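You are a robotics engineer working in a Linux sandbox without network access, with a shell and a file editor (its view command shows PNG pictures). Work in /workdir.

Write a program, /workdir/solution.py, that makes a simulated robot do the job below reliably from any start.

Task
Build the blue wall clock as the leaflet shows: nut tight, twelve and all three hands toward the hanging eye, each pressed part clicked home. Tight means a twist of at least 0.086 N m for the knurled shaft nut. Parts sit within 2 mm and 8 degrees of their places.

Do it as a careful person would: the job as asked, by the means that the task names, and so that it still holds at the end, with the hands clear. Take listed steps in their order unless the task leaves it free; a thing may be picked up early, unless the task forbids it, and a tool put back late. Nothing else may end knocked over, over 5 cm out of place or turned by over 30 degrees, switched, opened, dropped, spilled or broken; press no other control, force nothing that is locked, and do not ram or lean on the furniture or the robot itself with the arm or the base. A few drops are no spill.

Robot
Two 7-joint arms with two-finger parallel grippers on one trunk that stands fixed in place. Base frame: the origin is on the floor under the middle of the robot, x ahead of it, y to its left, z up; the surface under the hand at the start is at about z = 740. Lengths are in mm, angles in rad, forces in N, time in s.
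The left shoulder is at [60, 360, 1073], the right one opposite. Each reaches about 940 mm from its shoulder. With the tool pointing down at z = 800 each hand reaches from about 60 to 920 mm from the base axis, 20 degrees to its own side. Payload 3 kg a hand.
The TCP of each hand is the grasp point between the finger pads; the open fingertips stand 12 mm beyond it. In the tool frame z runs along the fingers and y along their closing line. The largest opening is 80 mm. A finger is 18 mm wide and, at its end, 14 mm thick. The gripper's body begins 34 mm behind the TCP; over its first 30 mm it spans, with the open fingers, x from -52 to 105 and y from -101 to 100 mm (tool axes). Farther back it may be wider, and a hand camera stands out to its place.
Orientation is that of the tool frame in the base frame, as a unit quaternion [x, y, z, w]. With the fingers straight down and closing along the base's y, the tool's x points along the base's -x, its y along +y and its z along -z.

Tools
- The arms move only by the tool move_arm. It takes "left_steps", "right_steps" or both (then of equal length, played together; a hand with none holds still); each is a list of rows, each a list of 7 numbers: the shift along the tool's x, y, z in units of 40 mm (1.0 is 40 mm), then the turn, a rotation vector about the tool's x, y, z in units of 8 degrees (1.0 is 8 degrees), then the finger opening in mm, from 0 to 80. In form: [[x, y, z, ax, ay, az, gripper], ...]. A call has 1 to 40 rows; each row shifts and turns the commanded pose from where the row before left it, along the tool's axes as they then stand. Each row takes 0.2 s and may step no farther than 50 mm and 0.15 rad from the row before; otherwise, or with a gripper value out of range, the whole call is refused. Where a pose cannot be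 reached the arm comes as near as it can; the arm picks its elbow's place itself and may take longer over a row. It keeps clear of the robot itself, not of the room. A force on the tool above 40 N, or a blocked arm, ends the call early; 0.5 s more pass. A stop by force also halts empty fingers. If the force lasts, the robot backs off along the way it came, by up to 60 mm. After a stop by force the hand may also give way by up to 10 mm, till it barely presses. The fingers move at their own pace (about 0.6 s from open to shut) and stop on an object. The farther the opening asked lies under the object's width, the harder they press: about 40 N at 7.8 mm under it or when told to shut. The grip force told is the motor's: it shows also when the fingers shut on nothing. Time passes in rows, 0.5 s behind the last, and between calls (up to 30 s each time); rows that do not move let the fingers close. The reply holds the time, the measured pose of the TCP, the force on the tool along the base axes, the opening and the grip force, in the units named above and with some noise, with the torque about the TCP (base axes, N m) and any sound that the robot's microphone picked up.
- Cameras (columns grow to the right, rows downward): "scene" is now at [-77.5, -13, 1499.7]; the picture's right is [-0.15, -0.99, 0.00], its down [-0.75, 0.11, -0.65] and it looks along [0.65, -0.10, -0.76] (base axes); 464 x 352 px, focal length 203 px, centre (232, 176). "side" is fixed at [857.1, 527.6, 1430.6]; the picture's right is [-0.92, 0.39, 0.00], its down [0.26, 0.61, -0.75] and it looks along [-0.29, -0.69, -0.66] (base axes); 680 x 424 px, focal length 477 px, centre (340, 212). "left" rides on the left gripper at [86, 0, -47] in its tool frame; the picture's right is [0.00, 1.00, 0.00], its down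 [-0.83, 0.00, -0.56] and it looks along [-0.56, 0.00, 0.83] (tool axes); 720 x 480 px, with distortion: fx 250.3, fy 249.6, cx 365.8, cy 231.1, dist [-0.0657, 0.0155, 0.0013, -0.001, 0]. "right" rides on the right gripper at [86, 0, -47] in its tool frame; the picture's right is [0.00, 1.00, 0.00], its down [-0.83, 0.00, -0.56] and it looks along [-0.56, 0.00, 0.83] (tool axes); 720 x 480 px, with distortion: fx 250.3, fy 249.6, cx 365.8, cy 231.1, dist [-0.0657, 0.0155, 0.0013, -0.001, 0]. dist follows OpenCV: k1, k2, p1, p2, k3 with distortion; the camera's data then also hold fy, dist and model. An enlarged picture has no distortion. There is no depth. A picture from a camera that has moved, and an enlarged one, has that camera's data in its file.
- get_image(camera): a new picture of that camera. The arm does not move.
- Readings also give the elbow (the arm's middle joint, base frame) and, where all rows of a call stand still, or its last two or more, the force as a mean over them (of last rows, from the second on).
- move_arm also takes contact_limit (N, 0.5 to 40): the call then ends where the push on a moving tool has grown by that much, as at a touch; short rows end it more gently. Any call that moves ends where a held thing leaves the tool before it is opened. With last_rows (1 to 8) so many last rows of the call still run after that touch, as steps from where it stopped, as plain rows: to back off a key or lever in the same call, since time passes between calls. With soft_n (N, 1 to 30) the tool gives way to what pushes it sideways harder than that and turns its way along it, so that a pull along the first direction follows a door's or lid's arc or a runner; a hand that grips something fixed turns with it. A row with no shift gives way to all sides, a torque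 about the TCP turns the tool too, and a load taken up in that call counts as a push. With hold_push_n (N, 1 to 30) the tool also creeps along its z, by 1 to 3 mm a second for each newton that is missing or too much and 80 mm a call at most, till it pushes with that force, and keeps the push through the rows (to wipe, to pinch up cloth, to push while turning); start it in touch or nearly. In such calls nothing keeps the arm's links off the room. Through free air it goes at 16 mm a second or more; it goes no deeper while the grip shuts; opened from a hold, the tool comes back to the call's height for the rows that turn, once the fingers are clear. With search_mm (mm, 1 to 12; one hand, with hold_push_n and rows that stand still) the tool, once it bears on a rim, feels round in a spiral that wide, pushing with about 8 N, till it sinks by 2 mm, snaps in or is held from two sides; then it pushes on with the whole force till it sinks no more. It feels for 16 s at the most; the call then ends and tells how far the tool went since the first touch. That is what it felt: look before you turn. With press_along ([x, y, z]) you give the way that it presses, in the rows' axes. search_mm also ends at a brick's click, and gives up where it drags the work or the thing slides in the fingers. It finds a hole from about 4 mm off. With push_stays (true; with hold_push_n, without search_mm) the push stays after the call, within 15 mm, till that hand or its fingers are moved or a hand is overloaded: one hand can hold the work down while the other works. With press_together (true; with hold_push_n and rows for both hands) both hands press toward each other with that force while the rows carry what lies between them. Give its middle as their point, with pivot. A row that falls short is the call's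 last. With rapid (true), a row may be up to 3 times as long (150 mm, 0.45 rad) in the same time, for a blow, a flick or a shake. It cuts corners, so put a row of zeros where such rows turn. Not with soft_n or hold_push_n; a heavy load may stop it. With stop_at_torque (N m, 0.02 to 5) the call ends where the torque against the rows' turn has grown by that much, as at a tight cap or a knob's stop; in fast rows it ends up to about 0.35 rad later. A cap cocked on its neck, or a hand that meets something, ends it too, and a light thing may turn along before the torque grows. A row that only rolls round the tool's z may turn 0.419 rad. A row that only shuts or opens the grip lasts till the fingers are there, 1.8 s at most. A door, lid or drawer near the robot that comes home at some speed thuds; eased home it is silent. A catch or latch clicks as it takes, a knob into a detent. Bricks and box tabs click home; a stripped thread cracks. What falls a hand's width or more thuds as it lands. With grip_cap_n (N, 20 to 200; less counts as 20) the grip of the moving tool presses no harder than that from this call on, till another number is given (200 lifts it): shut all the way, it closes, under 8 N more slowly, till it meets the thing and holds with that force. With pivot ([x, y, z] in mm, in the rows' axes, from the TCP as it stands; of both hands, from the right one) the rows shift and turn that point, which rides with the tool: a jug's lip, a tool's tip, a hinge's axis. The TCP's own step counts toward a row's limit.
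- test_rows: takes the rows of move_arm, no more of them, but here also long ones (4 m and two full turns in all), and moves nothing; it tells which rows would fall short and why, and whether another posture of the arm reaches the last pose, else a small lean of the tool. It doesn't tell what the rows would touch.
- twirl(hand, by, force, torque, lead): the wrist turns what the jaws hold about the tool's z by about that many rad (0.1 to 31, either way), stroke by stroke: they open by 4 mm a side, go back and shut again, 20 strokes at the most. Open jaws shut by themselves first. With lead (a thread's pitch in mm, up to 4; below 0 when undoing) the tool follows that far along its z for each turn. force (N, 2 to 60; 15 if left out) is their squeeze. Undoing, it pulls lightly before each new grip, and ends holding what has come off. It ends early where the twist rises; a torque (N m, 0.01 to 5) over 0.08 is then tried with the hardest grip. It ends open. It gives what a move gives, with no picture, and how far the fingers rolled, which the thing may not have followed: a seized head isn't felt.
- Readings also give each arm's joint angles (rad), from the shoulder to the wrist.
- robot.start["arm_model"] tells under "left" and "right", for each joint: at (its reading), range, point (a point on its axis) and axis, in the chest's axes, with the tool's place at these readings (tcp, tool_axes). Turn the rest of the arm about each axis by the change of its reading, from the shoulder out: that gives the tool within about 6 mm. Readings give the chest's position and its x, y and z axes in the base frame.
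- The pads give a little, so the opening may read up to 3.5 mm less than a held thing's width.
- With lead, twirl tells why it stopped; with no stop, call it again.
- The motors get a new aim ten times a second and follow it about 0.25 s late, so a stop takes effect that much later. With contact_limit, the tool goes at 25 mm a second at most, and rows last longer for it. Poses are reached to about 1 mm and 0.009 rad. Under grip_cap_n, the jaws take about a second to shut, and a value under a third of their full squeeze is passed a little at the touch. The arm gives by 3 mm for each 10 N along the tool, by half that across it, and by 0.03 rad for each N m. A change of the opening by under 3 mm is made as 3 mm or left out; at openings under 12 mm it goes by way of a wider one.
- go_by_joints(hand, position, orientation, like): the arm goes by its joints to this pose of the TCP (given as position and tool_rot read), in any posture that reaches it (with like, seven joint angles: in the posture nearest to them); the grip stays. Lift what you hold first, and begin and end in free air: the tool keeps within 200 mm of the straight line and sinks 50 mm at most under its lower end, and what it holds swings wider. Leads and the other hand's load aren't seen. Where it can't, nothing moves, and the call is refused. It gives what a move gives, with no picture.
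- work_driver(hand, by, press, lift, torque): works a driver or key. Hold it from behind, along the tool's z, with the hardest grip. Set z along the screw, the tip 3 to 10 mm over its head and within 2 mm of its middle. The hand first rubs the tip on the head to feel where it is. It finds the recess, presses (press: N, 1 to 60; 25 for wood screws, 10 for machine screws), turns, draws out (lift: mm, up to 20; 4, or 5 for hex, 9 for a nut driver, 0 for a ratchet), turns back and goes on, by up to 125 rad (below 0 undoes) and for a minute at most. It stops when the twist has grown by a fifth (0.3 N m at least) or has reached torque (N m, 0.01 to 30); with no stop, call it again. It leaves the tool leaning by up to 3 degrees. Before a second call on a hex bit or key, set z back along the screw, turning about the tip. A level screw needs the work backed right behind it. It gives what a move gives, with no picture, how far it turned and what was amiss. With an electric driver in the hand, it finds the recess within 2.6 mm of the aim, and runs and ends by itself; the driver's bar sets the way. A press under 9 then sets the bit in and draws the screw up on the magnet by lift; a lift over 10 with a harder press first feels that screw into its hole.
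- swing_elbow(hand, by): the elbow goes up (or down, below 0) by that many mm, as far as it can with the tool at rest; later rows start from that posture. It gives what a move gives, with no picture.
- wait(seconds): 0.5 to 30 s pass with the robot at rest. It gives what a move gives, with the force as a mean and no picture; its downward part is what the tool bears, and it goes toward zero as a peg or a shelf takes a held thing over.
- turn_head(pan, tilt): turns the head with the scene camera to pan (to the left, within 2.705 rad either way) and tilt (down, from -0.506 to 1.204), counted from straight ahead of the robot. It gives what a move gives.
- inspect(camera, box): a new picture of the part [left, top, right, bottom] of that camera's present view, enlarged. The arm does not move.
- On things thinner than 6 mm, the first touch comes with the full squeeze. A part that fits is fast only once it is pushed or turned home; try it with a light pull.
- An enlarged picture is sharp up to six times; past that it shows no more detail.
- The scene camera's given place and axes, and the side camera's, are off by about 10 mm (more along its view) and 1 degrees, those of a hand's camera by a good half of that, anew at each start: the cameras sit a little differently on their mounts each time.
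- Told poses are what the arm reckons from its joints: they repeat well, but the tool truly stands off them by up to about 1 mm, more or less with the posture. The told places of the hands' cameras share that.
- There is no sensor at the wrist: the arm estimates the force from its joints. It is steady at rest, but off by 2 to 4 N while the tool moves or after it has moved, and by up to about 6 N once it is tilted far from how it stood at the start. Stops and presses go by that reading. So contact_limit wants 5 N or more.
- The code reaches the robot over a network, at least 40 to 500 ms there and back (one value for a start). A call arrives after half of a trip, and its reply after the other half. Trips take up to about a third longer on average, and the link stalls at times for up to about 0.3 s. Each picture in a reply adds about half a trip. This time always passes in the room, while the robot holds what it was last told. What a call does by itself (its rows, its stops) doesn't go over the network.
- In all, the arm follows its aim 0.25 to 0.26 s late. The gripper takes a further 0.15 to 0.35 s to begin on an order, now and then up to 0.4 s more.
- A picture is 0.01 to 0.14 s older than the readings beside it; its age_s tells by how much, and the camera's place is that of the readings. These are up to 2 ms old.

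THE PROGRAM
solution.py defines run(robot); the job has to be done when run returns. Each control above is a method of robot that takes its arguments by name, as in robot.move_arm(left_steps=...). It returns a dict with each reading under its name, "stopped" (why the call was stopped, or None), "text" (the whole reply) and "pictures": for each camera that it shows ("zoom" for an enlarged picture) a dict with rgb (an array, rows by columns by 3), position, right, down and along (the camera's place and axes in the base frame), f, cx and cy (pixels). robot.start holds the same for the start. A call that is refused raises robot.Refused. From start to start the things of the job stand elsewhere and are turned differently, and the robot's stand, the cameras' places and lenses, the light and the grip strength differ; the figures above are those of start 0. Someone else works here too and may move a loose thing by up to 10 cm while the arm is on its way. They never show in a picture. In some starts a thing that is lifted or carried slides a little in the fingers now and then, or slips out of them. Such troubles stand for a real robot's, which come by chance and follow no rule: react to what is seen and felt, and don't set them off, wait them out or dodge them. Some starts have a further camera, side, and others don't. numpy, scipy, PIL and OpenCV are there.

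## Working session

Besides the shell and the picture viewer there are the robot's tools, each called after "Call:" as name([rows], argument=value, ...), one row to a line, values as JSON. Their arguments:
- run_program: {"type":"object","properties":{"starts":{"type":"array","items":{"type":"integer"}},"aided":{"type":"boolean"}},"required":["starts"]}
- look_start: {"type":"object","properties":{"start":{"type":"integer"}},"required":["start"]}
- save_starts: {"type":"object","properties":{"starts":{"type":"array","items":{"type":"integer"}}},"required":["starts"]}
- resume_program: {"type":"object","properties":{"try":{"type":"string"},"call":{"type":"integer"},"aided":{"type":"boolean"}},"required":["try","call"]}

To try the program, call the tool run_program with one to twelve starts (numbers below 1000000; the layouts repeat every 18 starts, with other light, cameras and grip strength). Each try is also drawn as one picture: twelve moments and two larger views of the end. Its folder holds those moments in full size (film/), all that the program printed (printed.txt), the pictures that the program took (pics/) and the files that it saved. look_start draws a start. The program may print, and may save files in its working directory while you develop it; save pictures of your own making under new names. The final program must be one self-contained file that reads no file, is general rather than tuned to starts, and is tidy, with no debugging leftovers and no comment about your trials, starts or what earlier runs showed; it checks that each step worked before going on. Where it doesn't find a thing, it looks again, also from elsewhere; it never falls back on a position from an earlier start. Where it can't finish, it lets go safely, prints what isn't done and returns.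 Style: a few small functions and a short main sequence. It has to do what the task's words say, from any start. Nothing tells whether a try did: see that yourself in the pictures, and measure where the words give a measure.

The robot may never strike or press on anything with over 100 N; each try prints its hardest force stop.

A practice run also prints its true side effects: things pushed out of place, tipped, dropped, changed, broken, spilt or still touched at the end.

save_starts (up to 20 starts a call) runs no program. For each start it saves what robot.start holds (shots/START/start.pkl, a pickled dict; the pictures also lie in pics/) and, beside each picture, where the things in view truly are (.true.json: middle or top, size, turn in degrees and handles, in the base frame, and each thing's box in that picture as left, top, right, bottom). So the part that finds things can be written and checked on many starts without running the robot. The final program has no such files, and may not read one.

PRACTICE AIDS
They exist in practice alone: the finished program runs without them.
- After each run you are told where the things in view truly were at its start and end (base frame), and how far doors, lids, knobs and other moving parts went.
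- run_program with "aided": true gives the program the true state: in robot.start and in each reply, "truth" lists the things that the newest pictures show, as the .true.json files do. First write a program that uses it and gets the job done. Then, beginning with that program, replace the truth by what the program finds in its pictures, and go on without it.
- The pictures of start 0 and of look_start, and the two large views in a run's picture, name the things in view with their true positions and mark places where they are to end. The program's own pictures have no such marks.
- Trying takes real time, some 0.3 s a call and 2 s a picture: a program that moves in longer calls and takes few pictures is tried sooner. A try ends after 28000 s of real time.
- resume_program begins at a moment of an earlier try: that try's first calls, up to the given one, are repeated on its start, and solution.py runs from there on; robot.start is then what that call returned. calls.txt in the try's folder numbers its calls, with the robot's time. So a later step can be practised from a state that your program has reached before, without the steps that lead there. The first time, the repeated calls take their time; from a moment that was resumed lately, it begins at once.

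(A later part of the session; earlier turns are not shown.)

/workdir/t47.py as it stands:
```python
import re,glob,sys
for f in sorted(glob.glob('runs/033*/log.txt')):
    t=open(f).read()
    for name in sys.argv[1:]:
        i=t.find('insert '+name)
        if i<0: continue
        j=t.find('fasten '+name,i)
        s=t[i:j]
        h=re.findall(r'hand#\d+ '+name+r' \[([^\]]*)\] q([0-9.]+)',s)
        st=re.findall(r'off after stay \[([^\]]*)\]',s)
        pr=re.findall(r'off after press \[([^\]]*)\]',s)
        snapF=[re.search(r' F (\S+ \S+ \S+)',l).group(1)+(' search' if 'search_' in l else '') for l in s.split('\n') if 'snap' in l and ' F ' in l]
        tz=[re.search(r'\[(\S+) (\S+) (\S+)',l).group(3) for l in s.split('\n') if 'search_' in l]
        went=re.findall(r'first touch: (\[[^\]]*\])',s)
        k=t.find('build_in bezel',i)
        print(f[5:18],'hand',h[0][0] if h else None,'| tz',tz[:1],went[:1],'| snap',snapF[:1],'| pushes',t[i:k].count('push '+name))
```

Call:
run_program(starts=[800,801,802,803,804,805,806,807,808,809,810,811])

```text
start 800: the program ran to its end; ended at 873 s after 716 calls; force stops 0; side effects: none; picture: runs/033_start800/film.png
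truly, at the start (base frame, mm): wooden clock case middle [672.0, 117.0, 751.0], turned 148.0 degrees; rubber shaft washer middle [446.0, 400.0, 760.0], turned -100.0 degrees; blue dial pan middle [654.0, 353.0, 760.0], turned -120.0 degrees; brass shaft washer middle [436.0, 346.0, 760.0], turned -100.0 degrees; quartz clock movement middle [432.0, 200.0, 759.0], turned -76.0 degrees; clock battery middle [385.0, 504.0, 747.0], turned -161.0 degrees; knurled shaft nut middle [426.0, 292.0, 762.0], turned -100.0 degrees; hour stud middle [489.0, 110.0, 761.0], turned -95.0 degrees; hour stud middle [446.0, 114.0, 761.0], turned -95.0 degrees; hour stud middle [485.0, 66.0, 761.0], turned -95.0 degrees; hour stud middle [442.0, 70.0, 761.0], turned -95.0 degrees; short clock hand middle [451.0, 16.0, 760.0], turned -95.0 degrees; long clock hand middle [455.0, -40.0, 760.0], turned -95.0 degrees; sweep hand middle [447.0, -94.0, 761.0], turned -95.0 degrees; glazed clock bezel middle [739.0, -111.0, 747.0], turned 156.0 degrees; hands board middle [457.0, 0.0, 750.0], turned -95.0 degrees
truly, at the end (base frame, mm): wooden clock case middle [675.0, 120.0, 751.0], turned 146.0 degrees; rubber shaft washer middle [683.0, 131.0, 763.0], turned -109.0 degrees; blue dial pan middle [683.0, 131.0, 772.0], turned 145.0 degrees; brass shaft washer middle [683.0, 131.0, 766.0], turned -114.0 degrees; quartz clock movement middle [680.0, 127.0, 764.0], turned 145.0 degrees; clock battery middle [694.0, 146.0, 754.0], turned 146.0 degrees; knurled shaft nut middle [683.0, 131.0, 769.0], turned -137.0 degrees; hour stud middle [712.0, 173.0, 766.0], turned -9.0 degrees; hour stud middle [641.0, 160.0, 766.0], turned -99.0 degrees; hour stud middle [725.0, 102.0, 766.0],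 turned -99.0 degrees; hour stud middle [654.0, 89.0, 766.0], turned -7.0 degrees; short clock hand middle [675.0, 119.0, 775.0], turned 145.0 degrees; long clock hand middle [670.0, 112.0, 778.0], turned 145.0 degrees; sweep hand middle [672.0, 114.0, 782.0], turned 146.0 degrees; glazed clock bezel middle [683.0, 131.0, 782.0], turned 145.0 degrees; train bridge middle [585.0, -510.0, 818.0], turned -90.0 degrees
bezel: it lies otherwise than thought
The clock is built.

start 801: the program ran to its end; ended at 890 s after 731 calls; force stops 0; side effects: none; picture: runs/033_start801/film.png
truly, at the start (base frame, mm): wooden clock case middle [701.0, 29.0, 751.0], turned -82.0 degrees; rubber shaft washer middle [501.0, 265.0, 760.0], turned -80.0 degrees; blue dial pan middle [707.0, 221.0, 760.0], turned -92.0 degrees; brass shaft washer middle [510.0, 211.0, 760.0], turned -80.0 degrees; quartz clock movement middle [696.0, 349.0, 759.0], turned -69.0 degrees; clock battery middle [425.0, 389.0, 747.0], turned -97.0 degrees; knurled shaft nut middle [519.0, 157.0, 762.0], turned -80.0 degrees; hour stud middle [560.0, 47.0, 761.0], turned -91.0 degrees; hour stud middle [516.0, 48.0, 761.0], turned -91.0 degrees; hour stud middle [559.0, 3.0, 761.0], turned -91.0 degrees; hour stud middle [515.0, 4.0, 761.0], turned -91.0 degrees; short clock hand middle [529.0, -50.0, 760.0], turned -91.0 degrees; long clock hand middle [537.0, -105.0, 760.0], turned -91.0 degrees; sweep hand middle [532.0, -160.0, 761.0], turned -91.0 degrees; glazed clock bezel middle [690.0, -171.0, 747.0], turned 75.0 degrees; hands board middle [536.0, -65.0, 750.0], turned -91.0 degrees
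truly, at the end (base frame, mm): wooden clock case middle [703.0, 40.0, 751.0], turned -82.0 degrees; rubber shaft washer middle [689.0, 38.0, 763.0], turned -87.0 degrees; blue dial pan middle [689.0, 38.0, 772.0], turned -82.0 degrees; brass shaft washer middle [690.0, 38.0, 766.0], turned -89.0 degrees; quartz clock movement middle [694.0, 39.0, 764.0], turned -82.0 degrees; clock battery middle [671.0, 35.0, 754.0], turned -82.0 degrees; knurled shaft nut middle [689.0, 38.0, 769.0], turned -109.0 degrees; hour stud middle [696.0, -12.0, 766.0], turned -144.0 degrees; hour stud middle [639.0, 31.0, 766.0], turned -53.0 degrees; hour stud middle [740.0, 45.0, 766.0], turned -53.0 degrees; hour stud middle [682.0, 89.0, 766.0], turned -129.0 degrees; short clock hand middle [704.0, 40.0, 775.0], turned -82.0 degrees; long clock hand middle [713.0, 41.0, 778.0], turned -82.0 degrees; sweep hand middle [709.0, 41.0, 782.0], turned -81.0 degrees; glazed clock bezel middle [689.0, 38.0, 782.0], turned 98.0 degrees; damaged dark wheel middle [570.0, -470.0, 787.0], turned -90.0 degrees
The clock is built.

start 802: the program ran to its end; ended at 1003 s after 805 calls; force stops 0; side effects: none; picture: runs/033_start802/film.png
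truly, at the start (base frame, mm): wooden clock case middle [799.0, 23.0, 751.0], turned -91.0 degrees; rubber shaft washer middle [606.0, 294.0, 760.0], turned -105.0 degrees; blue dial pan middle [804.0, 201.0, 760.0], turned -119.0 degrees; brass shaft washer middle [592.0, 241.0, 760.0], turned -105.0 degrees; quartz clock movement middle [637.0, -2.0, 759.0], turned 165.0 degrees; clock battery middle [553.0, 270.0, 756.0], turned -83.0 degrees; knurled shaft nut middle [577.0, 188.0, 762.0], turned -105.0 degrees; hour stud middle [590.0, -81.0, 761.0], turned -91.0 degrees; hour stud middle [546.0, -80.0, 761.0], turned -91.0 degrees; hour stud middle [590.0, -125.0, 761.0], turned -91.0 degrees; hour stud middle [546.0, -124.0, 761.0], turned -91.0 degrees; short clock hand middle [560.0, -178.0, 760.0], turned -91.0 degrees; long clock hand middle [568.0, -233.0, 760.0], turned -91.0 degrees; sweep hand middle [563.0, -288.0, 761.0], turned -91.0 degrees; glazed clock bezel middle [792.0, -224.0, 747.0], turned -46.0 degrees; washer board middle [604.0, 284.0, 750.0], turned -105.0 degrees
truly, at the end (base frame, mm): wooden clock case middle [694.0, 62.0, 751.0], turned -90.0 degrees; rubber shaft washer middle [680.0, 62.0, 763.0], turned -133.0 degrees; blue dial pan middle [680.0, 61.0, 772.0], turned -89.0 degrees; brass shaft washer middle [680.0, 62.0, 766.0], turned -122.0 degrees; quartz clock movement middle [685.0, 62.0, 764.0], turned -89.0 degrees; clock battery middle [661.0, 61.0, 754.0], turned -90.0 degrees; knurled shaft nut middle [680.0, 62.0, 769.0], turned -160.0 degrees; hour stud middle [681.0, 10.0, 766.0], turned -135.0 degrees; hour stud middle [629.0, 61.0, 766.0], turned -47.0 degrees; hour stud middle [731.0, 62.0, 766.0],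 turned -46.0 degrees; hour stud middle [679.0, 112.0, 766.0], turned -136.0 degrees; short clock hand middle [695.0, 62.0, 775.0], turned -88.0 degrees; long clock hand middle [704.0, 62.0, 778.0], turned -89.0 degrees; sweep hand middle [700.0, 62.0, 782.0], turned -89.0 degrees; glazed clock bezel middle [680.0, 61.0, 782.0], turned 91.0 degrees; damaged dark wheel middle [670.0, -470.0, 787.0], turned -90.0 degrees
The clock is built.

start 803: the program ran to its end; ended at 831 s after 709 calls; force stops 0; side effects: none; picture: runs/033_start803/film.png
truly, at the start (base frame, mm): wooden clock case middle [765.0, 64.0, 751.0], turned -86.0 degrees; rubber shaft washer middle [547.0, 230.0, 760.0], turned -80.0 degrees; blue dial pan middle [761.0, 248.0, 760.0], turned -94.0 degrees; brass shaft washer middle [556.0, 176.0, 760.0], turned -80.0 degrees; quartz clock movement middle [543.0, -3.0, 759.0], turned -135.0 degrees; clock battery middle [595.0, 170.0, 756.0], turned -90.0 degrees; knurled shaft nut middle [566.0, 122.0, 762.0], turned -80.0 degrees; hour stud middle [569.0, -92.0, 761.0], turned -87.0 degrees; hour stud middle [526.0, -95.0, 761.0], turned -87.0 degrees; hour stud middle [572.0, -136.0, 761.0], turned -87.0 degrees; hour stud middle [528.0, -139.0, 761.0], turned -87.0 degrees; short clock hand middle [545.0, -191.0, 760.0], turned -87.0 degrees; long clock hand middle [557.0, -245.0, 760.0], turned -87.0 degrees; sweep hand middle [556.0, -300.0, 761.0], turned -87.0 degrees; glazed clock bezel middle [736.0, -150.0, 747.0], turned -41.0 degrees; hands board middle [553.0, -205.0, 750.0], turned -87.0 degrees
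truly, at the end (base frame, mm): wooden clock case middle [698.0, 66.0, 751.0], turned -86.0 degrees; rubber shaft washer middle [685.0, 65.0, 763.0], turned -91.0 degrees; blue dial pan middle [685.0, 65.0, 772.0], turned -86.0 degrees; brass shaft washer middle [685.0, 65.0, 766.0], turned -93.0 degrees; quartz clock movement middle [690.0, 65.0, 764.0], turned -87.0 degrees; clock battery middle [666.0, 64.0, 755.0], turned -86.0 degrees; knurled shaft nut middle [685.0, 65.0, 769.0], turned -108.0 degrees; hour stud middle [688.0, 14.0, 766.0], turned -129.0 degrees; hour stud middle [634.0, 61.0, 766.0], turned -38.0 degrees; hour stud middle [736.0, 68.0, 766.0], turned -38.0 degrees; hour stud middle [681.0, 115.0, 766.0], turned -128.0 degrees; short clock hand middle [699.0, 66.0, 775.0], turned -86.0 degrees; long clock hand middle [708.0, 67.0, 778.0], turned -86.0 degrees; sweep hand middle [705.0, 66.0, 782.0], turned -87.0 degrees; glazed clock bezel middle [685.0, 65.0, 782.0], turned 93.0 degrees; damaged dark wheel middle [620.0, -470.0, 787.0], turned -90.0 degrees
The clock is built.

start 804: the program ran to its end; ended at 852 s after 680 calls; force stops 1, the hardest at 40 N; side effects: none; picture: runs/033_start804/film.png
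truly, at the start (base frame, mm): wooden clock case middle [607.0, 100.0, 751.0], turned -76.0 degrees; rubber shaft washer middle [418.0, 299.0, 760.0], turned -88.0 degrees; blue dial pan middle [610.0, 314.0, 760.0], turned -72.0 degrees; brass shaft washer middle [421.0, 244.0, 760.0], turned -88.0 degrees; quartz clock movement middle [412.0, 58.0, 759.0], turned -92.0 degrees; clock battery middle [374.0, 274.0, 756.0], turned 109.0 degrees; knurled shaft nut middle [423.0, 189.0, 762.0], turned -88.0 degrees; hour stud middle [392.0, -21.0, 761.0], turned -90.0 degrees; hour stud middle [348.0, -21.0, 761.0], turned -90.0 degrees; hour stud middle [392.0, -65.0, 761.0], turned -90.0 degrees; hour stud middle [348.0, -65.0, 761.0], turned -90.0 degrees; short clock hand middle [362.0, -118.0, 760.0], turned -90.0 degrees; long clock hand middle [371.0, -173.0, 760.0], turned -90.0 degrees; glazed clock bezel middle [522.0, -114.0, 747.0], turned -94.0 degrees; washer board middle [419.0, 289.0, 750.0], turned -88.0 degrees; long diver strap middle [475.0, 569.0, 761.0], turned -90.0 degrees
truly, at the end (base frame, mm): wooden clock case middle [606.0, 101.0, 751.0], turned -71.0 degrees; rubber shaft washer middle [593.0, 97.0, 763.0], turned -96.0 degrees; blue dial pan middle [593.0, 97.0, 772.0], turned -71.0 degrees; brass shaft washer middle [593.0, 97.0, 766.0], turned -97.0 degrees; quartz clock movement middle [597.0, 98.0, 764.0], turned -71.0 degrees; clock battery middle [575.0, 90.0, 754.0], turned -71.0 degrees; knurled shaft nut middle [593.0, 97.0, 769.0], turned -125.0 degrees; hour stud middle [545.0, 80.0, 766.0], turned -26.0 degrees; hour stud middle [576.0, 145.0, 766.0], turned -102.0 degrees; hour stud middle [610.0, 48.0, 766.0],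 turned -116.0 degrees; hour stud middle [641.0, 113.0, 766.0], turned -16.0 degrees; short clock hand middle [607.0, 101.0, 775.0], turned -71.0 degrees; long clock hand middle [615.0, 104.0, 778.0], turned -71.0 degrees; sweep hand middle [612.0, 103.0, 782.0], turned -71.0 degrees; glazed clock bezel middle [593.0, 97.0, 782.0], turned -71.0 degrees; knurled pillar nut middle [535.0, -523.0, 827.0], turned -90.0 degrees
The clock is built.

start 805: the program ran to its end; ended at 934 s after 796 calls; force stops 1, the hardest at 43 N; side effects: none; picture: runs/033_start805/film.png
truly, at the start (base frame, mm): wooden clock case middle [749.0, 116.0, 751.0], turned -98.0 degrees; rubber shaft washer middle [556.0, 346.0, 760.0], turned -93.0 degrees; blue dial pan middle [750.0, 366.0, 760.0], turned -101.0 degrees; brass shaft washer middle [553.0, 291.0, 760.0], turned -93.0 degrees; quartz clock movement middle [584.0, 134.0, 759.0], turned -107.0 degrees; clock battery middle [601.0, 507.0, 747.0], turned -140.0 degrees; knurled shaft nut middle [551.0, 236.0, 762.0], turned -93.0 degrees; hour stud middle [596.0, 44.0, 761.0], turned -102.0 degrees; hour stud middle [553.0, 53.0, 761.0], turned -102.0 degrees; hour stud middle [587.0, 1.0, 761.0], turned -102.0 degrees; hour stud middle [544.0, 10.0, 761.0], turned -102.0 degrees; short clock hand middle [547.0, -45.0, 760.0], turned -102.0 degrees; long clock hand middle [544.0, -100.0, 760.0], turned -102.0 degrees; sweep hand middle [529.0, -153.0, 761.0], turned -102.0 degrees; glazed clock bezel middle [738.0, -78.0, 747.0], turned 75.0 degrees; washer board middle [555.0, 336.0, 750.0], turned -93.0 degrees
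truly, at the end (base frame, mm): wooden clock case middle [765.0, 144.0, 751.0], turned -100.0 degrees; rubber shaft washer middle [751.0, 146.0, 763.0], turned -117.0 degrees; blue dial pan middle [751.0, 146.0, 772.0], turned -99.0 degrees; brass shaft washer middle [751.0, 146.0, 766.0], turned -103.0 degrees; quartz clock movement middle [756.0, 145.0, 764.0], turned -100.0 degrees; clock battery middle [733.0, 149.0, 754.0], turned -100.0 degrees; knurled shaft nut middle [751.0, 146.0, 769.0], turned -132.0 degrees; hour stud middle [743.0, 95.0, 766.0], turned -171.0 degrees; hour stud middle [701.0, 154.0, 766.0], turned -81.0 degrees; hour stud middle [802.0, 137.0, 766.0], turned -81.0 degrees; hour stud middle [760.0, 196.0, 766.0], turned -174.0 degrees; short clock hand middle [766.0, 144.0, 775.0], turned -99.0 degrees; long clock hand middle [775.0, 142.0, 778.0], turned -99.0 degrees; sweep hand middle [771.0, 143.0, 782.0], turned -99.0 degrees; glazed clock bezel middle [751.0, 146.0, 782.0], turned 81.0 degrees; knurled pillar nut middle [685.0, -473.0, 827.0], turned -90.0 degrees
movement: it has left the fingers
movement: it is not seen in its seat
bezel: it has left the fingers
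The clock is built.

start 806: the program ran to its end; ended at 946 s after 704 calls; force stops 1, the hardest at 42 N; side effects: none; picture: runs/033_start806/film.png
truly, at the start (base frame, mm): wooden clock case middle [726.0, 147.0, 751.0], turned -80.0 degrees; rubber shaft washer middle [538.0, 376.0, 760.0], turned -83.0 degrees; blue dial pan middle [719.0, 362.0, 760.0], turned -82.0 degrees; brass shaft washer middle [545.0, 322.0, 760.0], turned -83.0 degrees; quartz clock movement middle [568.0, 159.0, 759.0], turned 147.0 degrees; clock battery middle [604.0, 460.0, 747.0], turned -176.0 degrees; knurled shaft nut middle [552.0, 267.0, 762.0], turned -83.0 degrees; hour stud middle [561.0, 25.0, 761.0], turned -95.0 degrees; hour stud middle [518.0, 29.0, 761.0], turned -95.0 degrees; hour stud middle [558.0, -19.0, 761.0], turned -95.0 degrees; hour stud middle [514.0, -15.0, 761.0], turned -95.0 degrees; short clock hand middle [524.0, -69.0, 760.0], turned -95.0 degrees; long clock hand middle [529.0, -125.0, 760.0], turned -95.0 degrees; sweep hand middle [521.0, -179.0, 761.0], turned -95.0 degrees; glazed clock bezel middle [763.0, -111.0, 747.0], turned 162.0 degrees; hands board middle [530.0, -85.0, 750.0], turned -95.0 degrees
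truly, at the end (base frame, mm): wooden clock case middle [730.0, 149.0, 751.0], turned -82.0 degrees; rubber shaft washer middle [716.0, 147.0, 763.0], turned -104.0 degrees; blue dial pan middle [716.0, 146.0, 772.0], turned -82.0 degrees; brass shaft washer middle [717.0, 146.0, 766.0], turned -100.0 degrees; quartz clock movement middle [721.0, 147.0, 764.0], turned -82.0 degrees; clock battery middle [698.0, 144.0, 754.0], turned -81.0 degrees; knurled shaft nut middle [716.0, 147.0, 769.0], turned -107.0 degrees; hour stud middle [666.0, 139.0, 766.0], turned -56.0 degrees; hour stud middle [709.0, 197.0, 766.0], turned -147.0 degrees; hour stud middle [724.0, 96.0, 766.0], turned -138.0 degrees; hour stud middle [767.0, 154.0, 766.0], turned -43.0 degrees; short clock hand middle [731.0, 150.0, 775.0], turned -78.0 degrees; long clock hand middle [740.0, 150.0, 778.0], turned -82.0 degrees; sweep hand middle [736.0, 150.0, 782.0], turned -81.0 degrees; glazed clock bezel middle [716.0, 146.0, 782.0], turned 98.0 degrees; knurled pillar nut middle [685.0, -473.0, 827.0], turned -90.0 degrees
The clock is built.

start 807: the program ran to its end; ended at 894 s after 724 calls; force stops 0; side effects: none; picture: runs/033_start807/film.png
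truly, at the start (base frame, mm): wooden clock case middle [639.0, -44.0, 751.0], turned -88.0 degrees; rubber shaft washer middle [458.0, 231.0, 760.0], turned -91.0 degrees; blue dial pan middle [605.0, 179.0, 760.0], turned -83.0 degrees; brass shaft washer middle [457.0, 176.0, 760.0], turned -91.0 degrees; quartz clock movement middle [430.0, -7.0, 759.0], turned -138.0 degrees; clock battery middle [559.0, 321.0, 747.0], turned 39.0 degrees; knurled shaft nut middle [456.0, 121.0, 762.0], turned -91.0 degrees; hour stud middle [469.0, -115.0, 761.0], turned -82.0 degrees; hour stud middle [476.0, -158.0, 761.0], turned -82.0 degrees; hour stud middle [432.0, -164.0, 761.0], turned -82.0 degrees; short clock hand middle [454.0, -215.0, 760.0], turned -82.0 degrees; long clock hand middle [470.0, -268.0, 760.0], turned -82.0 degrees; sweep hand middle [475.0, -323.0, 761.0], turned -82.0 degrees; glazed clock bezel middle [730.0, -268.0, 747.0], turned 84.0 degrees; hands board middle [463.0, -229.0, 750.0], turned -82.0 degrees; damaged dark wheel middle [520.0, -470.0, 787.0], turned -90.0 degrees
truly, at the end (base frame, mm): wooden clock case middle [642.0, -43.0, 751.0], turned -91.0 degrees; rubber shaft washer middle [628.0, -42.0, 763.0], turned -122.0 degrees; blue dial pan middle [628.0, -43.0, 772.0], turned -91.0 degrees; brass shaft washer middle [628.0, -43.0, 766.0], turned -109.0 degrees; quartz clock movement middle [633.0, -43.0, 764.0], turned -91.0 degrees; clock battery middle [609.0, -42.0, 755.0], turned -92.0 degrees; knurled shaft nut middle [628.0, -43.0, 769.0], turned -146.0 degrees; hour stud middle [577.0, -42.0, 766.0], turned -38.0 degrees; hour stud middle [627.0, -94.0, 766.0], turned -109.0 degrees; hour stud middle [629.0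, 8.0, 766.0], turned -128.0 degrees; hour stud middle [679.0, -44.0, 766.0], turned -23.0 degrees; short clock hand middle [643.0, -43.0, 775.0], turned -91.0 degrees; long clock hand middle [652.0, -43.0, 778.0], turned -91.0 degrees; sweep hand middle [648.0, -43.0, 782.0], turned -91.0 degrees; glazed clock bezel middle [628.0, -43.0, 782.0], turned 89.0 degrees; knurled pillar nut middle [585.0, -573.0, 827.0], turned -90.0 degrees
The clock is built.

start 808: the program ran to its end; ended at 1188 s after 766 calls; force stops 3, the hardest at 40 N; side effects: none; picture: runs/033_start808/film.png
truly, at the start (base frame, mm): wooden clock case middle [563.0, 166.0, 751.0], turned 93.0 degrees; rubber shaft washer middle [410.0, 324.0, 760.0], turned -90.0 degrees; blue dial pan middle [566.0, 345.0, 760.0], turned -97.0 degrees; brass shaft washer middle [410.0, 269.0, 760.0], turned -90.0 degrees; quartz clock movement middle [403.0, 84.0, 759.0], turned -87.0 degrees; clock battery middle [332.0, 238.0, 747.0], turned 108.0 degrees; knurled shaft nut middle [410.0, 214.0, 762.0], turned -90.0 degrees; hour stud middle [416.0, -2.0, 761.0], turned -94.0 degrees; hour stud middle [372.0, 1.0, 761.0], turned -94.0 degrees; hour stud middle [413.0, -46.0, 761.0], turned -94.0 degrees; hour stud middle [369.0, -43.0, 761.0], turned -94.0 degrees; short clock hand middle [380.0, -97.0, 760.0], turned -94.0 degrees; long clock hand middle [385.0, -153.0, 760.0], turned -94.0 degrees; sweep hand middle [378.0, -207.0, 761.0], turned -94.0 degrees; glazed clock bezel middle [600.0, -56.0, 747.0], turned 110.0 degrees; dial rest middle [566.0, 345.0, 746.0], turned -97.0 degrees
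truly, at the end (base frame, mm): wooden clock case middle [565.0, 171.0, 751.0], turned 91.0 degrees; rubber shaft washer middle [578.0, 171.0, 763.0], turned -119.0 degrees; blue dial pan middle [579.0, 171.0, 772.0], turned 91.0 degrees; brass shaft washer middle [579.0, 171.0, 766.0], turned -105.0 degrees; quartz clock movement middle [573.0, 171.0, 764.0], turned 91.0 degrees; clock battery middle [597.0, 171.0, 754.0], turned 91.0 degrees; knurled shaft nut middle [578.0, 171.0, 769.0], turned -124.0 degrees; hour stud middle [630.0, 172.0, 766.0], turned -50.0 degrees; hour stud middle [580.0, 120.0, 766.0], turned -138.0 degrees; hour stud middle [578.0, 222.0, 766.0], turned -146.0 degrees; hour stud middle [528.0, 170.0, 766.0], turned -33.0 degrees; short clock hand middle [564.0, 170.0, 775.0], turned 92.0 degrees; long clock hand middle [555.0, 170.0, 778.0], turned 91.0 degrees; sweep hand middle [558.0, 171.0, 782.0], turned 90.0 degrees; glazed clock bezel middle [579.0, 171.0, 782.0], turned 91.0 degrees; knurled pillar nut middle [535.0, -473.0, 827.0], turned -90.0 degrees
dial: it has left the fingers
dial: it has left the fingers
The clock is built.

start 809: the program ran to its end; ended at 1045 s after 665 calls; force stops 0; side effects: none; picture: runs/033_start809/film.png
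truly, at the start (base frame, mm): wooden clock case middle [741.0, 109.0, 751.0], turned -89.0 degrees; rubber shaft washer middle [543.0, 352.0, 760.0], turned -98.0 degrees; blue dial pan middle [725.0, 304.0, 760.0], turned -99.0 degrees; brass shaft washer middle [535.0, 298.0, 760.0], turned -98.0 degrees; quartz clock movement middle [562.0, 145.0, 759.0], turned 38.0 degrees; clock battery middle [482.0, 390.0, 753.0], turned -10.0 degrees; knurled shaft nut middle [528.0, 243.0, 762.0], turned -98.0 degrees; hour stud middle [597.0, 52.0, 761.0], turned -87.0 degrees; hour stud middle [553.0, 50.0, 761.0], turned -87.0 degrees; hour stud middle [599.0, 8.0, 761.0], turned -87.0 degrees; hour stud middle [555.0, 6.0, 761.0], turned -87.0 degrees; short clock hand middle [573.0, -46.0, 760.0], turned -87.0 degrees; long clock hand middle [585.0, -101.0, 760.0], turned -87.0 degrees; sweep hand middle [584.0, -156.0, 761.0], turned -87.0 degrees; glazed clock bezel middle [758.0, -148.0, 747.0], turned -169.0 degrees; washer board middle [541.0, 342.0, 750.0], turned -98.0 degrees
truly, at the end (base frame, mm): wooden clock case middle [743.0, 109.0, 751.0], turned -89.0 degrees; rubber shaft washer middle [729.0, 109.0, 763.0], turned -112.0 degrees; blue dial pan middle [730.0, 109.0, 772.0], turned -89.0 degrees; brass shaft washer middle [730.0, 109.0, 766.0], turned -99.0 degrees; quartz clock movement middle [734.0, 109.0, 764.0], turned -89.0 degrees; clock battery middle [711.0, 109.0, 754.0], turned -89.0 degrees; knurled shaft nut middle [729.0, 109.0, 769.0], turned -130.0 degrees; hour stud middle [679.0, 109.0, 766.0], turned -56.0 degrees; hour stud middle [730.0, 58.0, 766.0], turned -146.0 degrees; hour stud middle [729.0, 160.0, 766.0], turned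 -146.0 degrees; hour stud middle [781.0, 110.0, 766.0], turned -57.0 degrees; short clock hand middle [744.0, 109.0, 775.0], turned -89.0 degrees; long clock hand middle [753.0, 110.0, 778.0], turned -89.0 degrees; sweep hand middle [749.0, 110.0, 782.0], turned -89.0 degrees; glazed clock bezel middle [730.0, 109.0, 782.0], turned -89.0 degrees; knurled pillar nut middle [685.0, -473.0, 827.0], turned -90.0 degrees
The clock is built.

start 810: the program ran to its end; ended at 821 s after 687 calls; force stops 0; side effects: none; picture: runs/033_start810/film.png
truly, at the start (base frame, mm): wooden clock case middle [750.0, -17.0, 751.0], turned -106.0 degrees; rubber shaft washer middle [560.0, 171.0, 760.0], turned -90.0 degrees; blue dial pan middle [715.0, 158.0, 760.0], turned -83.0 degrees; brass shaft washer middle [561.0, 116.0, 760.0], turned -90.0 degrees; quartz clock movement middle [579.0, -30.0, 759.0], turned 17.0 degrees; clock battery middle [458.0, 83.0, 747.0], turned -90.0 degrees; knurled shaft nut middle [561.0, 61.0, 762.0], turned -90.0 degrees; hour stud middle [554.0, -121.0, 761.0], turned -79.0 degrees; hour stud middle [510.0, -129.0, 761.0], turned -79.0 degrees; hour stud middle [562.0, -164.0, 761.0], turned -79.0 degrees; hour stud middle [519.0, -172.0, 761.0], turned -79.0 degrees; short clock hand middle [544.0, -222.0, 760.0], turned -79.0 degrees; long clock hand middle [563.0, -274.0, 760.0], turned -79.0 degrees; sweep hand middle [571.0, -328.0, 761.0], turned -79.0 degrees; glazed clock bezel middle [723.0, -310.0, 747.0], turned -89.0 degrees; hands board middle [554.0, -235.0, 750.0], turned -79.0 degrees
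truly, at the end (base frame, mm): wooden clock case middle [713.0, -42.0, 751.0], turned -104.0 degrees; rubber shaft washer middle [700.0, -38.0, 763.0], turned -104.0 degrees; blue dial pan middle [700.0, -39.0, 772.0], turned -104.0 degrees; brass shaft washer middle [700.0, -39.0, 766.0], turned -106.0 degrees; quartz clock movement middle [705.0, -40.0, 764.0], turned -104.0 degrees; clock battery middle [681.0, -34.0, 754.0], turned -106.0 degrees; knurled shaft nut middle [700.0, -38.0, 770.0], turned -132.0 degrees; hour stud middle [650.0, -26.0, 766.0], turned -121.0 degrees; hour stud middle [712.0, 11.0, 766.0], turned -32.0 degrees; hour stud middle [687.0, -88.0, 766.0], turned -18.0 degrees; hour stud middle [749.0, -51.0, 766.0], turned -108.0 degrees; short clock hand middle [714.0, -42.0, 775.0], turned -104.0 degrees; long clock hand middle [723.0, -44.0, 778.0], turned -104.0 degrees; sweep hand middle [719.0, -43.0, 782.0], turned -104.0 degrees; glazed clock bezel middle [700.0, -39.0, 782.0], turned -104.0 degrees; damaged dark wheel middle [620.0, -520.0, 787.0], turned -90.0 degrees
battery: it is not where it was
The clock is built.

start 811: the program ran to its end; ended at 980 s after 686 calls; force stops 0; side effects: none; picture: runs/033_start811/film.png
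truly, at the start (base frame, mm): wooden clock case middle [644.0, 9.0, 751.0], turned -83.0 degrees; rubber shaft washer middle [464.0, 222.0, 760.0], turned -88.0 degrees; blue dial pan middle [636.0, 198.0, 760.0], turned -78.0 degrees; brass shaft washer middle [466.0, 167.0, 760.0], turned -88.0 degrees; quartz clock movement middle [478.0, 28.0, 759.0], turned -87.0 degrees; clock battery middle [417.0, 348.0, 754.0], turned 90.0 degrees; knurled shaft nut middle [468.0, 112.0, 762.0], turned -88.0 degrees; hour stud middle [498.0, -48.0, 761.0], turned -95.0 degrees; hour stud middle [454.0, -45.0, 761.0], turned -95.0 degrees; hour stud middle [494.0, -92.0, 761.0], turned -95.0 degrees; hour stud middle [450.0, -88.0, 761.0], turned -95.0 degrees; short clock hand middle [460.0, -142.0, 760.0], turned -95.0 degrees; long clock hand middle [464.0, -198.0, 760.0], turned -95.0 degrees; sweep hand middle [456.0, -252.0, 761.0], turned -95.0 degrees; glazed clock bezel middle [649.0, -227.0, 747.0], turned 120.0 degrees; dial rest middle [636.0, 198.0, 746.0], turned -78.0 degrees
truly, at the end (base frame, mm): wooden clock case middle [641.0, 10.0, 751.0], turned -84.0 degrees; rubber shaft washer middle [627.0, 9.0, 763.0], turned -112.0 degrees; blue dial pan middle [627.0, 9.0, 772.0], turned -84.0 degrees; brass shaft washer middle [627.0, 9.0, 766.0], turned -101.0 degrees; quartz clock movement middle [632.0, 9.0, 764.0], turned -84.0 degrees; clock battery middle [609.0, 7.0, 754.0], turned -84.0 degrees; knurled shaft nut middle [628.0, 9.0, 769.0], turned -137.0 degrees; hour stud middle [622.0, 59.0, 766.0], turned -135.0 degrees; hour stud middle [632.0, -42.0, 766.0], turned -137.0 degrees; hour stud middle [576.0, 4.0, 766.0], turned -44.0 degrees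; hour stud middle [678.0, 14.0, 766.0], turned -45.0 degrees; short clock hand middle [642.0, 10.0, 775.0], turned -84.0 degrees; long clock hand middle [651.0, 11.0, 778.0], turned -85.0 degrees; sweep hand middle [647.0, 11.0, 782.0], turned -84.0 degrees; glazed clock bezel middle [627.0, 9.0, 782.0], turned -85.0 degrees; knurled pillar nut middle [585.0, -573.0, 827.0], turned -90.0 degrees
The clock is built.
```

```bash
cd /workdir; for s in 810 809 803; do echo "--- $s"; awk '/screw_down nut/{p=1} /build_in stud at 12/{p=0} p' runs/033_start$s/log.txt | grep -v "^see.*find_clock" | sed -E 's/ Q[-0-9.,]*//; s/ moved \[/ d[/' | cut -c1-150 | tail -22; done; grep -h "passed its limit" runs/033_start*/log.txt | cut -c1-140
```

```text
--- 810
see#374 see_clock dial [739.71 -19.24 765.88 | -103.6 0.0 -0.0] q0.96 d[0.27 0.06 -0.21 | 35.0 0.0 -0.0] 1.3s
  #375 t482.4 r [740.00 -18.70 780.00 | -73.6 0.0 -0.3] w16.4/0 g29 F -5.3 -2.8 9.8 Mz -0.04  | 
  #376 t483.2 r [739.90 -18.70 780.00 | -73.6 0.1 -0.2] w16.4/0 g29 F 1.2 1.0 3.6 Mz -0.02  | 
  #377 t485.2 r [739.90 -18.70 779.90 | -73.6 0.0 -0.3] w27.6/28 g0 F -1.2 -0.7 0.9 Mz -0.02  | 
  #378 t493.8 r [739.10 -19.50 781.90 | -133.2 -0.2 0.3] w27.6/28 g0 F -1.9 -0.8 0.1 Mz -0.12  | 
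  #379 t494.6 r [740.10 -19.20 782.40 | -133.3 -0.2 0.3] w27.6/28 g0 F -2.3 -0.6 0.4 Mz -0.17  | 
  #380 t495.4 r [740.00 -19.10 781.00 | -133.3 -0.2 0.3] w27.6/28 g0 F -1.9 -0.5 0.9 Mz -0.06  | 
  #381 t497.4 r [740.00 -19.00 781.00 | -133.2 -0.2 0.3] w16.4/0 g29 F -2.1 -0.2 0.8 Mz -0.07 grip_ca=200 | 
  #382 t498.8 r [740.00 -19.00 781.00 | -133.3 -0.2 0.3] w16.4/0 g29 F -6.2 -2.7 9.7 Mz -0.05 hold_pu=10 | 
  #383 t500.5 r [740.30 -19.00 780.80 | 152.1 0.3 0.2] w16.6/0 g29 F -6.5 -1.7 9.0 Mz 0.17 hold_pu=10 | 
see#384 see_clock dial [739.89 -19.21 765.72 | -103.8 0.0 -0.0] q0.94 d[-0.15 0.09 -0.15 | 34.8 0.0 -0.0] 1.3s
  #385 t502.5 r [740.00 -20.40 778.90 | 76.9 0.2 -0.1] w16.6/0 g29 F -4.6 -4.3 7.8 Mz 0.1 hold_pu=10 | 
see#386 see_clock dial [740.03 -19.51 765.98 | -104.0 0.0 -0.0] q0.91 d[0.10 0.32 0.26 | 34.8 -0.0 0.0] 1.8s
  #387 t503.8 r [740.10 -20.40 778.90 | 76.7 0.2 -0.1] w16.6/0 g29 F -4.6 -4.4 7.8 Mz 0.06  | 
  #388 t504.6 r [740.00 -20.40 778.90 | 76.7 0.2 -0.3] w16.6/0 g29 F 1.3 -1.2 3.9 Mz 0.03  | 
  #389 t506.2 r [739.20 -20.50 777.80 | 76.7 0.2 -0.1] w28.3/29 g0 F 1.4 -1.3 3.5 Mz -0.05  | 
  #390 t507.2 r [739.00 -20.40 811.40 | 76.6 0.2 -0.1] w28.6/29 g0 F -1.5 -0.6 -0.3 Mz -0.09  | 
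==== #390 height_in_seat nut clock [740.03 -19.51 740.28 | -104.0 0.0 -0.0]
see#391 see_clock dial [740.10 -19.22 766.05 | -103.8 0.0 -0.0] q0.98 d[-0.31 -0.01 0.07 | 0.1 0.0 -0.0] 0.9s
see#392 height_in_seat nut [740.09 -20.31 768.14 | -103.8 0.0 -0.0] q0.81 d[1.07 0.26 -1.86 | -0.0 0.0 -0.0] 0.9s
   check z 1.29
   owed nut 0
--- 809
  #363 t590.9 l [729.60 108.40 780.30 | 139.3 -0.1 0.0] w16.6/0 g35 F -2.6 0.7 4.4 Mz -0.04  | 
  #364 t592.0 l [729.30 108.60 780.30 | 139.3 0.0 0.0] w16.6/0 g35 F 1.7 -1.9 1.2 Mz 0.0  | 
  #365 t594.0 l [728.80 108.30 779.50 | 139.1 -0.1 0.1] w28.4/28 g0 F -1.0 -0.4 -0.6 Mz -0.02  | 
  #366 t602.9 l [728.80 109.00 783.30 | 79.4 0.2 -0.0] w28.4/28 g0 F -1.3 0.9 -0.3 Mz -0.08  | 
  #367 t604.1 l [729.70 108.40 782.70 | 79.4 0.2 -0.0] w28.4/28 g0 F -1.8 2.2 0.2 Mz -0.06  | 
  #368 t605.3 l [729.70 108.10 781.60 | 79.4 0.2 -0.0] w28.4/28 g0 F -2.5 2.5 0.3 Mz -0.07  | 
  #369 t607.6 l [729.70 108.10 781.60 | 79.4 0.2 -0.0] w16.6/0 g35 F -2.3 2.3 0.2 Mz -0.07 grip_ca=200 | 
  #370 t609.6 l [729.80 108.10 781.60 | 79.4 0.2 -0.0] w16.6/0 g36 F -7.1 4.3 9.6 Mz -0.05 hold_pu=10 | 
  #371 t611.5 l [730.00 108.00 781.50 | 4.8 0.1 -0.1] w16.6/0 g35 F -5.3 1.2 7.7 Mz 0.14 hold_pu=10 | 
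see#372 see_clock dial [730.09 108.17 765.91 | -89.1 0.0 -0.0] q0.93 d[-0.18 0.20 0.07 | 34.9 -0.0 -0.0] 2.7s
  #373 t614.5 l [730.10 107.30 778.50 | -70.2 -0.2 0.1] w16.6/0 g35 F -3.1 0.0 8.2 Mz 0.13 hold_pu=10 | 
see#374 see_clock dial [730.10 108.02 765.57 | -89.2 0.0 -0.0] q0.94 d[0.11 0.09 -0.34 | 34.9 0.0 -0.0] 2.9s
  #375 t616.6 l [730.10 107.30 778.50 | -70.4 -0.2 0.1] w16.6/0 g35 F -2.9 -0.1 7.9 Mz 0.04  | 
  #376 t617.8 l [730.00 107.40 778.50 | -70.4 -0.2 0.1] w16.6/0 g35 F 1.6 -0.7 4.1 Mz -0.01  | 
  #377 t618.9 l [729.70 107.60 778.50 | -70.4 -0.2 0.1] w16.6/0 g35 F 2.2 -0.9 2.4 Mz -0.02  | 
  #378 t620.7 l [729.80 108.20 778.30 | -70.5 -0.1 -0.3] w28.4/29 g0 F -0.4 1.1 1.5 Mz -0.07  | 
  #379 t622.1 l [728.80 107.90 813.20 | -70.5 -0.1 -0.3] w28.4/29 g0 F -0.5 1.4 -1.9 Mz -0.07  | 
==== #379 height_in_seat nut clock [730.10 108.02 739.87 | -89.2 0.0 -0.0]
see#380 see_clock dial [729.28 108.36 765.52 | -89.3 0.0 -0.0] q0.99 d[-0.35 -0.81 -0.05 | -0.1 0.0 -0.0] 1.3s
see#381 height_in_seat nut [728.57 109.51 768.04 | -89.3 0.0 -0.0] q0.83 d[-1.16 -0.70 -1.43 | -0.0 -0.0 0.0] 1.1s
   check z 1.72
   owed nut 0
--- 803
  #369 t423.8 l [753.60 61.80 781.00 | 136.8 0.1 0.2] w16.4/0 g34 F 2.1 -1.3 3.1 Mz -0.02  | 
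  #370 t425.4 l [752.70 61.80 780.20 | 136.8 0.1 0.2] w28.3/28 g0 F 0.4 -0.6 -0.6 Mz -0.06  | 
  #371 t434.1 l [752.60 61.60 784.10 | 76.6 0.0 0.3] w28.3/28 g0 F 1.7 -1.5 -0.6 Mz -0.24  | 
  #372 t434.9 l [752.20 61.50 781.70 | 76.5 0.0 0.3] w28.3/28 g0 F 1.9 -0.6 -0.1 Mz -0.29  | 
  #373 t435.7 l [753.60 61.50 782.10 | 76.5 0.0 0.3] w28.3/28 g0 F 0.9 -0.7 0.0 Mz -0.27  | 
  #374 t436.5 l [752.50 61.30 782.10 | 76.5 0.0 0.3] w28.3/28 g0 F 1.4 0.1 0.2 Mz -0.19  | 
  #375 t438.5 l [752.30 61.30 781.10 | 76.5 0.0 0.3] w16.4/0 g34 F 0.4 0.5 0.1 Mz -0.12 grip_ca=200 | 
  #376 t439.9 l [752.30 61.20 781.00 | 76.5 0.0 0.3] w16.4/0 g34 F -4.8 2.9 10.5 Mz -0.11 hold_pu=10 | 
  #377 t441.5 l [753.10 61.90 780.40 | 1.8 -0.0 0.2] w16.6/0 g34 F -5.7 3.3 10.8 Mz -0.03 hold_pu=10 | 
see#378 see_clock dial [753.71 61.68 765.77 | -86.1 0.0 0.0] q0.95 d[-0.11 0.73 -0.06 | 34.1 0.0 0.0] 1.6s
  #379 t443.6 l [754.30 60.40 778.80 | -73.0 -0.2 0.1] w16.6/0 g33 F 2.2 -2.4 7.9 Mz -0.03 hold_pu=10 | 
see#380 see_clock dial [753.73 61.83 765.88 | -86.3 0.0 0.0] q0.97 d[-0.14 -0.06 0.11 | 34.8 -0.0 0.0] 1.5s
  #381 t444.9 l [754.30 60.40 778.80 | -73.0 -0.2 0.1] w16.6/0 g34 F 1.5 -2.0 8.6 Mz -0.05  | 
  #382 t445.8 l [754.30 60.40 778.80 | -73.4 0.2 0.0] w16.6/0 g34 F 2.1 -1.4 4.4 Mz -0.24  | 
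  #383 t446.6 l [754.30 60.40 778.80 | -73.4 0.2 0.0] w16.6/0 g34 F 2.9 -2.2 2.9 Mz -0.24  | 
  #384 t448.4 l [754.30 60.40 778.70 | -73.4 0.2 -0.1] w28.6/29 g0 F 1.0 0.6 -0.1 Mz -0.22  | 
  #385 t449.4 l [753.40 60.60 812.50 | -73.4 0.2 0.0] w28.6/29 g0 F 1.5 -1.2 -0.2 Mz -0.14  | 
==== #385 height_in_seat nut clock [753.73 61.83 740.18 | -86.3 0.0 0.0]
see#386 see_clock dial [753.78 61.67 766.07 | -86.3 0.0 0.0] q0.99 d[0.16 0.04 0.19 | 0.0 -0.0 0.0] 1.3s
see#387 height_in_seat nut [753.43 63.08 768.23 | -86.3 0.0 0.0] q0.86 d[-1.44 -0.25 -1.79 | -0.0 -0.0 0.0] 0.9s
   check z 1.36
   owed nut 0
  #432 t539.0 l [593.20 97.00 778.30 | 17.2 -0.2 -0.0] w23.9/24 g0 F -0.1 0.0 2.0 Mz 0.0 Q0.4,0.6,0.0,2.0,-0.1,0.5,0.8  | heard: snap | stop
  #627 t706.3 l [739.80 121.30 784.30 | -8.6 -1.3 -0.0] w10.6/0 g40 F -4.7 1.4 5.0 Mz 0.02 Q0.3,0.9,0.1,1.5,-0.1,0.8,0.2  | heard: snap | st
  #573 t778.7 l [715.90 141.90 784.30 | 10.6 -0.8 -0.5] w10.5/0 g38 F -2.0 -1.6 3.2 Mz 0.02 Q0.3,0.8,0.0,1.6,-0.0,0.7,0.5  | stopped in row 
  #464 t744.9 l [577.40 170.20 777.50 | 0.0 -0.1 0.0] w24.0/24 g0 F -0.6 0.6 4.5 Mz 0.02 Q0.2,0.5,0.1,2.2,-0.1,0.4,0.4  | heard: snap | stop
  #522 t826.5 l [577.70 166.70 777.50 | 0.5 -0.0 -0.0] w24.0/24 g0 F -1.0 0.0 3.8 Mz -0.1 Q0.2,0.5,0.1,2.2,-0.2,0.4,0.5  | heard: snap | sto
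  #607 t938.5 l [577.50 166.80 777.70 | 0.3 -0.3 -0.0] w24.0/24 g0 F 0.8 0.9 4.7 Mz -0.09 Q0.2,0.5,0.1,2.2,-0.2,0.4,0.5  | heard: snap | sto
```

```bash
cd /workdir; sed -i "s#glob.glob('runs/02\[4-9\]\*/log.txt')+glob.glob('runs/03\*/log.txt')#glob.glob('runs/033*/log.txt')#" t47.py; for n in short long sweep; do python3 t47.py "$n hand" | cut -c1-170; echo; done; grep -h "height_in_seat \(short\|long\|sweep\) hand \[" runs/033*/log.txt | sed -E 's/.*seat ([a-z]+) hand.* q([0-9.]+).*/\1 \2/' | sort | awk '{a[$1]=a[$1]" "$2} END{for(k in a) print k, a[k]}'
```

```text
033_start800/ hand -1.62 0.01 -9.63 | -89.2 0.6 0.3 | tz ['786.40'] ['[3.1, 3.3, -0.1]'] | snap ['-4.2 1.6 11.4'] | pushes 0
033_start801/ hand -1.15 0.13 -9.70 | -89.7 0.0 0.5 | tz ['785.90'] ['[1.4, 8.8, -0.1]'] | snap ['-3.5 -0.8 18.5'] | pushes 0
033_start802/ hand -1.26 0.03 -8.68 | -89.9 -0.1 0.2 | tz ['785.20'] ['[3.5, 2.3, 0.0]'] | snap ['-1.9 0.5 13.4'] | pushes 0
033_start803/ hand -0.33 -0.03 -10.07 | -89.5 -0.1 -0.1 | tz ['785.60'] ['[-0.2, 0.2, -2.0]'] | snap ['1.9 -0.1 1.2 search'] | pushes 0
033_start804/ hand -1.27 -0.00 -9.49 | -91.2 -0.1 0.5 | tz ['785.30'] ['[-0.8, 0.0, -2.1]'] | snap ['1.0 -0.3 3.2 search'] | pushes 0
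033_start805/ hand -0.96 0.04 -8.75 | -90.4 -0.1 0.0 | tz ['785.40'] ['[1.1, 4.4, 0.0]'] | snap ['-4.7 1.4 5.0'] | pushes 0
033_start806/ hand -0.82 -0.04 -9.23 | -90.9 0.0 0.3 | tz ['784.20'] ['[-0.6, -1.4, -6.4]'] | snap [] | pushes 1
033_start807/ hand -0.77 0.11 -9.90 | -89.5 0.3 0.2 | tz ['786.10'] ['[-1.2, -0.9, -5.8]'] | snap ['0.0 1.2 0.6 search'] | pushes 0
033_start808/ hand -1.27 -0.20 -8.58 | 89.1 0.0 -1.2 | tz ['784.60'] ['[1.5, 4.1, 0.0]'] | snap ['-4.5 1.6 18.9'] | pushes 1
033_start809/ hand -0.77 -0.03 -9.90 | -90.3 0.3 0.1 | tz ['785.20'] ['[-0.7, 0.1, -2.1]'] | snap ['-0.6 -0.9 1.3 search'] | pushes 0
033_start810/ hand -1.01 -0.17 -9.47 | -89.2 -0.4 0.1 | tz ['785.70'] ['[-1.2, 0.0, -5.8]'] | snap ['-0.3 0.7 1.6 search'] | pushes 0
033_start811/ hand -0.67 -0.08 -10.10 | -90.0 -0.1 -0.0 | tz ['785.40'] ['[-0.3, 0.0, -0.9]'] | snap ['1.9 -1.2 3.3 search'] | pushes 0

033_start800/ hand -0.25 -0.02 -11.00 | -91.0 0.0 0.2 | tz ['789.30'] ['[-0.4, -0.1, -0.8]'] | snap ['0.9 1.1 1.7 search'] | pushes 0
033_start801/ hand -0.21 0.11 -9.70 | -89.4 0.5 0.4 | tz ['788.10'] ['[-0.4, 0.0, -0.8]'] | snap ['0.7 -0.4 3.1 search'] | pushes 0
033_start802/ hand 0.75 0.03 -10.86 | -90.2 0.3 0.5 | tz ['788.70'] ['[0.3, 0.0, -0.7]'] | snap ['-2.2 0.5 1.0 search'] | pushes 0
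033_start803/ hand 0.68 -0.00 -11.03 | -90.2 -0.0 0.4 | tz ['788.60'] ['[0.1, 0.3, -0.8]'] | snap ['1.0 0.0 1.7 search'] | pushes 0
033_start804/ hand 0.79 0.04 -11.66 | -90.1 0.3 0.1 | tz ['789.70'] ['[0.0, 0.0, -0.7]'] | snap ['0.7 -0.3 2.8 search'] | pushes 0
033_start805/ hand 0.88 0.00 -10.31 | -90.5 -0.1 0.2 | tz ['789.00'] ['[0.0, 0.0, 0.5]'] | snap ['-0.8 1.6 11.1'] | pushes 0
033_start806/ hand 1.19 -0.03 -11.03 | -89.5 -0.4 0.6 | tz ['788.90'] ['[-0.6, 0.5, -0.9]'] | snap ['-1.0 0.5 -1.8 search'] | pushes 0
033_start807/ hand 0.29 -0.00 -10.99 | -89.2 -0.1 0.0 | tz ['790.10'] ['[-0.9, -0.7, -2.3]'] | snap ['-1.5 0.7 3.2 search'] | pushes 0
033_start808/ hand 1.34 0.02 -11.31 | 89.9 0.1 -0.8 | tz ['788.70'] ['[0.0, 0.1, -0.7]'] | snap ['0.5 0.7 2.0 search'] | pushes 0
033_start809/ hand 1.00 0.04 -11.55 | -90.5 -0.0 0.5 | tz ['789.10'] ['[0.1, 0.1, -0.8]'] | snap ['-0.7 0.2 2.5 search'] | pushes 0
033_start810/ hand 0.76 -0.04 -11.24 | -89.4 -0.4 -0.1 | tz ['789.50'] ['[-0.1, -0.2, -0.9]'] | snap ['0.0 1.5 2.6 search'] | pushes 0
033_start811/ hand 0.06 -0.06 -9.98 | -90.6 -0.4 0.3 | tz ['788.20'] ['[-0.1, -0.2, -0.8]'] | snap ['1.2 1.9 0.6 search'] | pushes 0

033_start800/ hand -0.16 0.05 -11.02 | -89.7 0.1 0.7 | tz ['793.70'] ['[0.6, -3.8, 0.1]'] | snap ['0.5 3.2 13.1'] | pushes 0
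033_start801/ hand -0.39 0.15 -9.91 | -89.8 0.3 -0.1 | tz ['793.10'] ['[2.0, -1.5, 0.0]'] | snap ['3.6 2.4 18.4'] | pushes 0
033_start802/ hand -0.80 0.11 -10.38 | -89.7 2.1 -0.1 | tz ['793.80'] ['[-3.5, -2.3, -0.3]'] | snap ['2.1 -0.3 15.5'] | pushes 0
033_start803/ hand 0.32 0.06 -11.51 | -89.4 0.9 -0.1 | tz ['794.10'] ['[0.5, 3.2, -0.1]'] | snap ['-5.1 -1.5 10.5'] | pushes 0
033_start804/ hand 0.70 -0.06 -11.70 | -90.3 -0.6 0.4 | tz ['794.00'] ['[2.1, -2.3, -0.1]'] | snap ['-0.1 1.5 12.3'] | pushes 0
033_start805/ hand -0.23 0.06 -11.24 | -89.1 0.9 0.0 | tz ['794.20'] ['[3.0, 3.3, -0.1]'] | snap ['-2.6 1.8 12.2'] | pushes 0
033_start806/ hand -0.25 -0.01 -10.27 | -90.4 -0.3 -0.0 | tz ['792.20'] ['[1.1, 4.3, -1.1]'] | snap ['0.2 -0.4 11.3'] | pushes 0
033_start807/ hand 0.25 -0.04 -11.17 | -89.9 0.6 -0.0 | tz ['793.10'] ['[-0.4, -0.2, -1.2]'] | snap ['-0.4 1.4 2.2 search'] | pushes 0
033_start808/ hand 1.38 0.02 -12.70 | 90.6 0.4 -2.4 | tz ['792.30'] ['[2.1, -0.2, -3.2]'] | snap ['0.9 0.6 1.6 search'] | pushes 0
033_start809/ hand 0.14 -0.00 -10.33 | -89.3 -0.1 -0.7 | tz ['792.40'] ['[-0.2, -0.1, -1.3]'] | snap ['-2.4 0.5 1.9 search'] | pushes 0
033_start810/ hand -0.36 -0.08 -10.75 | -90.0 -2.1 -0.3 | tz ['793.30'] ['[-0.5, -0.1, -1.3]'] | snap ['0.5 -0.6 0.3 search'] | pushes 0
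033_start811/ hand -1.41 -0.07 -10.25 | -89.9 -1.5 -1.5 | tz ['792.10'] ['[-0.5, -0.3, -1.3]'] | snap ['0.8 -1.2 0.9 search'] | pushes 0

short  0.60 0.60 0.65 0.68 0.69 0.73 0.74 0.74 0.76 0.76 0.77 0.81 0.85 0.90
long  0.66 0.68 0.68 0.68 0.70 0.72 0.73 0.73 0.80 0.82 0.85 0.88
sweep  0.86 0.88 0.88 0.89 0.89 0.89 0.91 0.91 0.94 0.95 0.95 0.95
```

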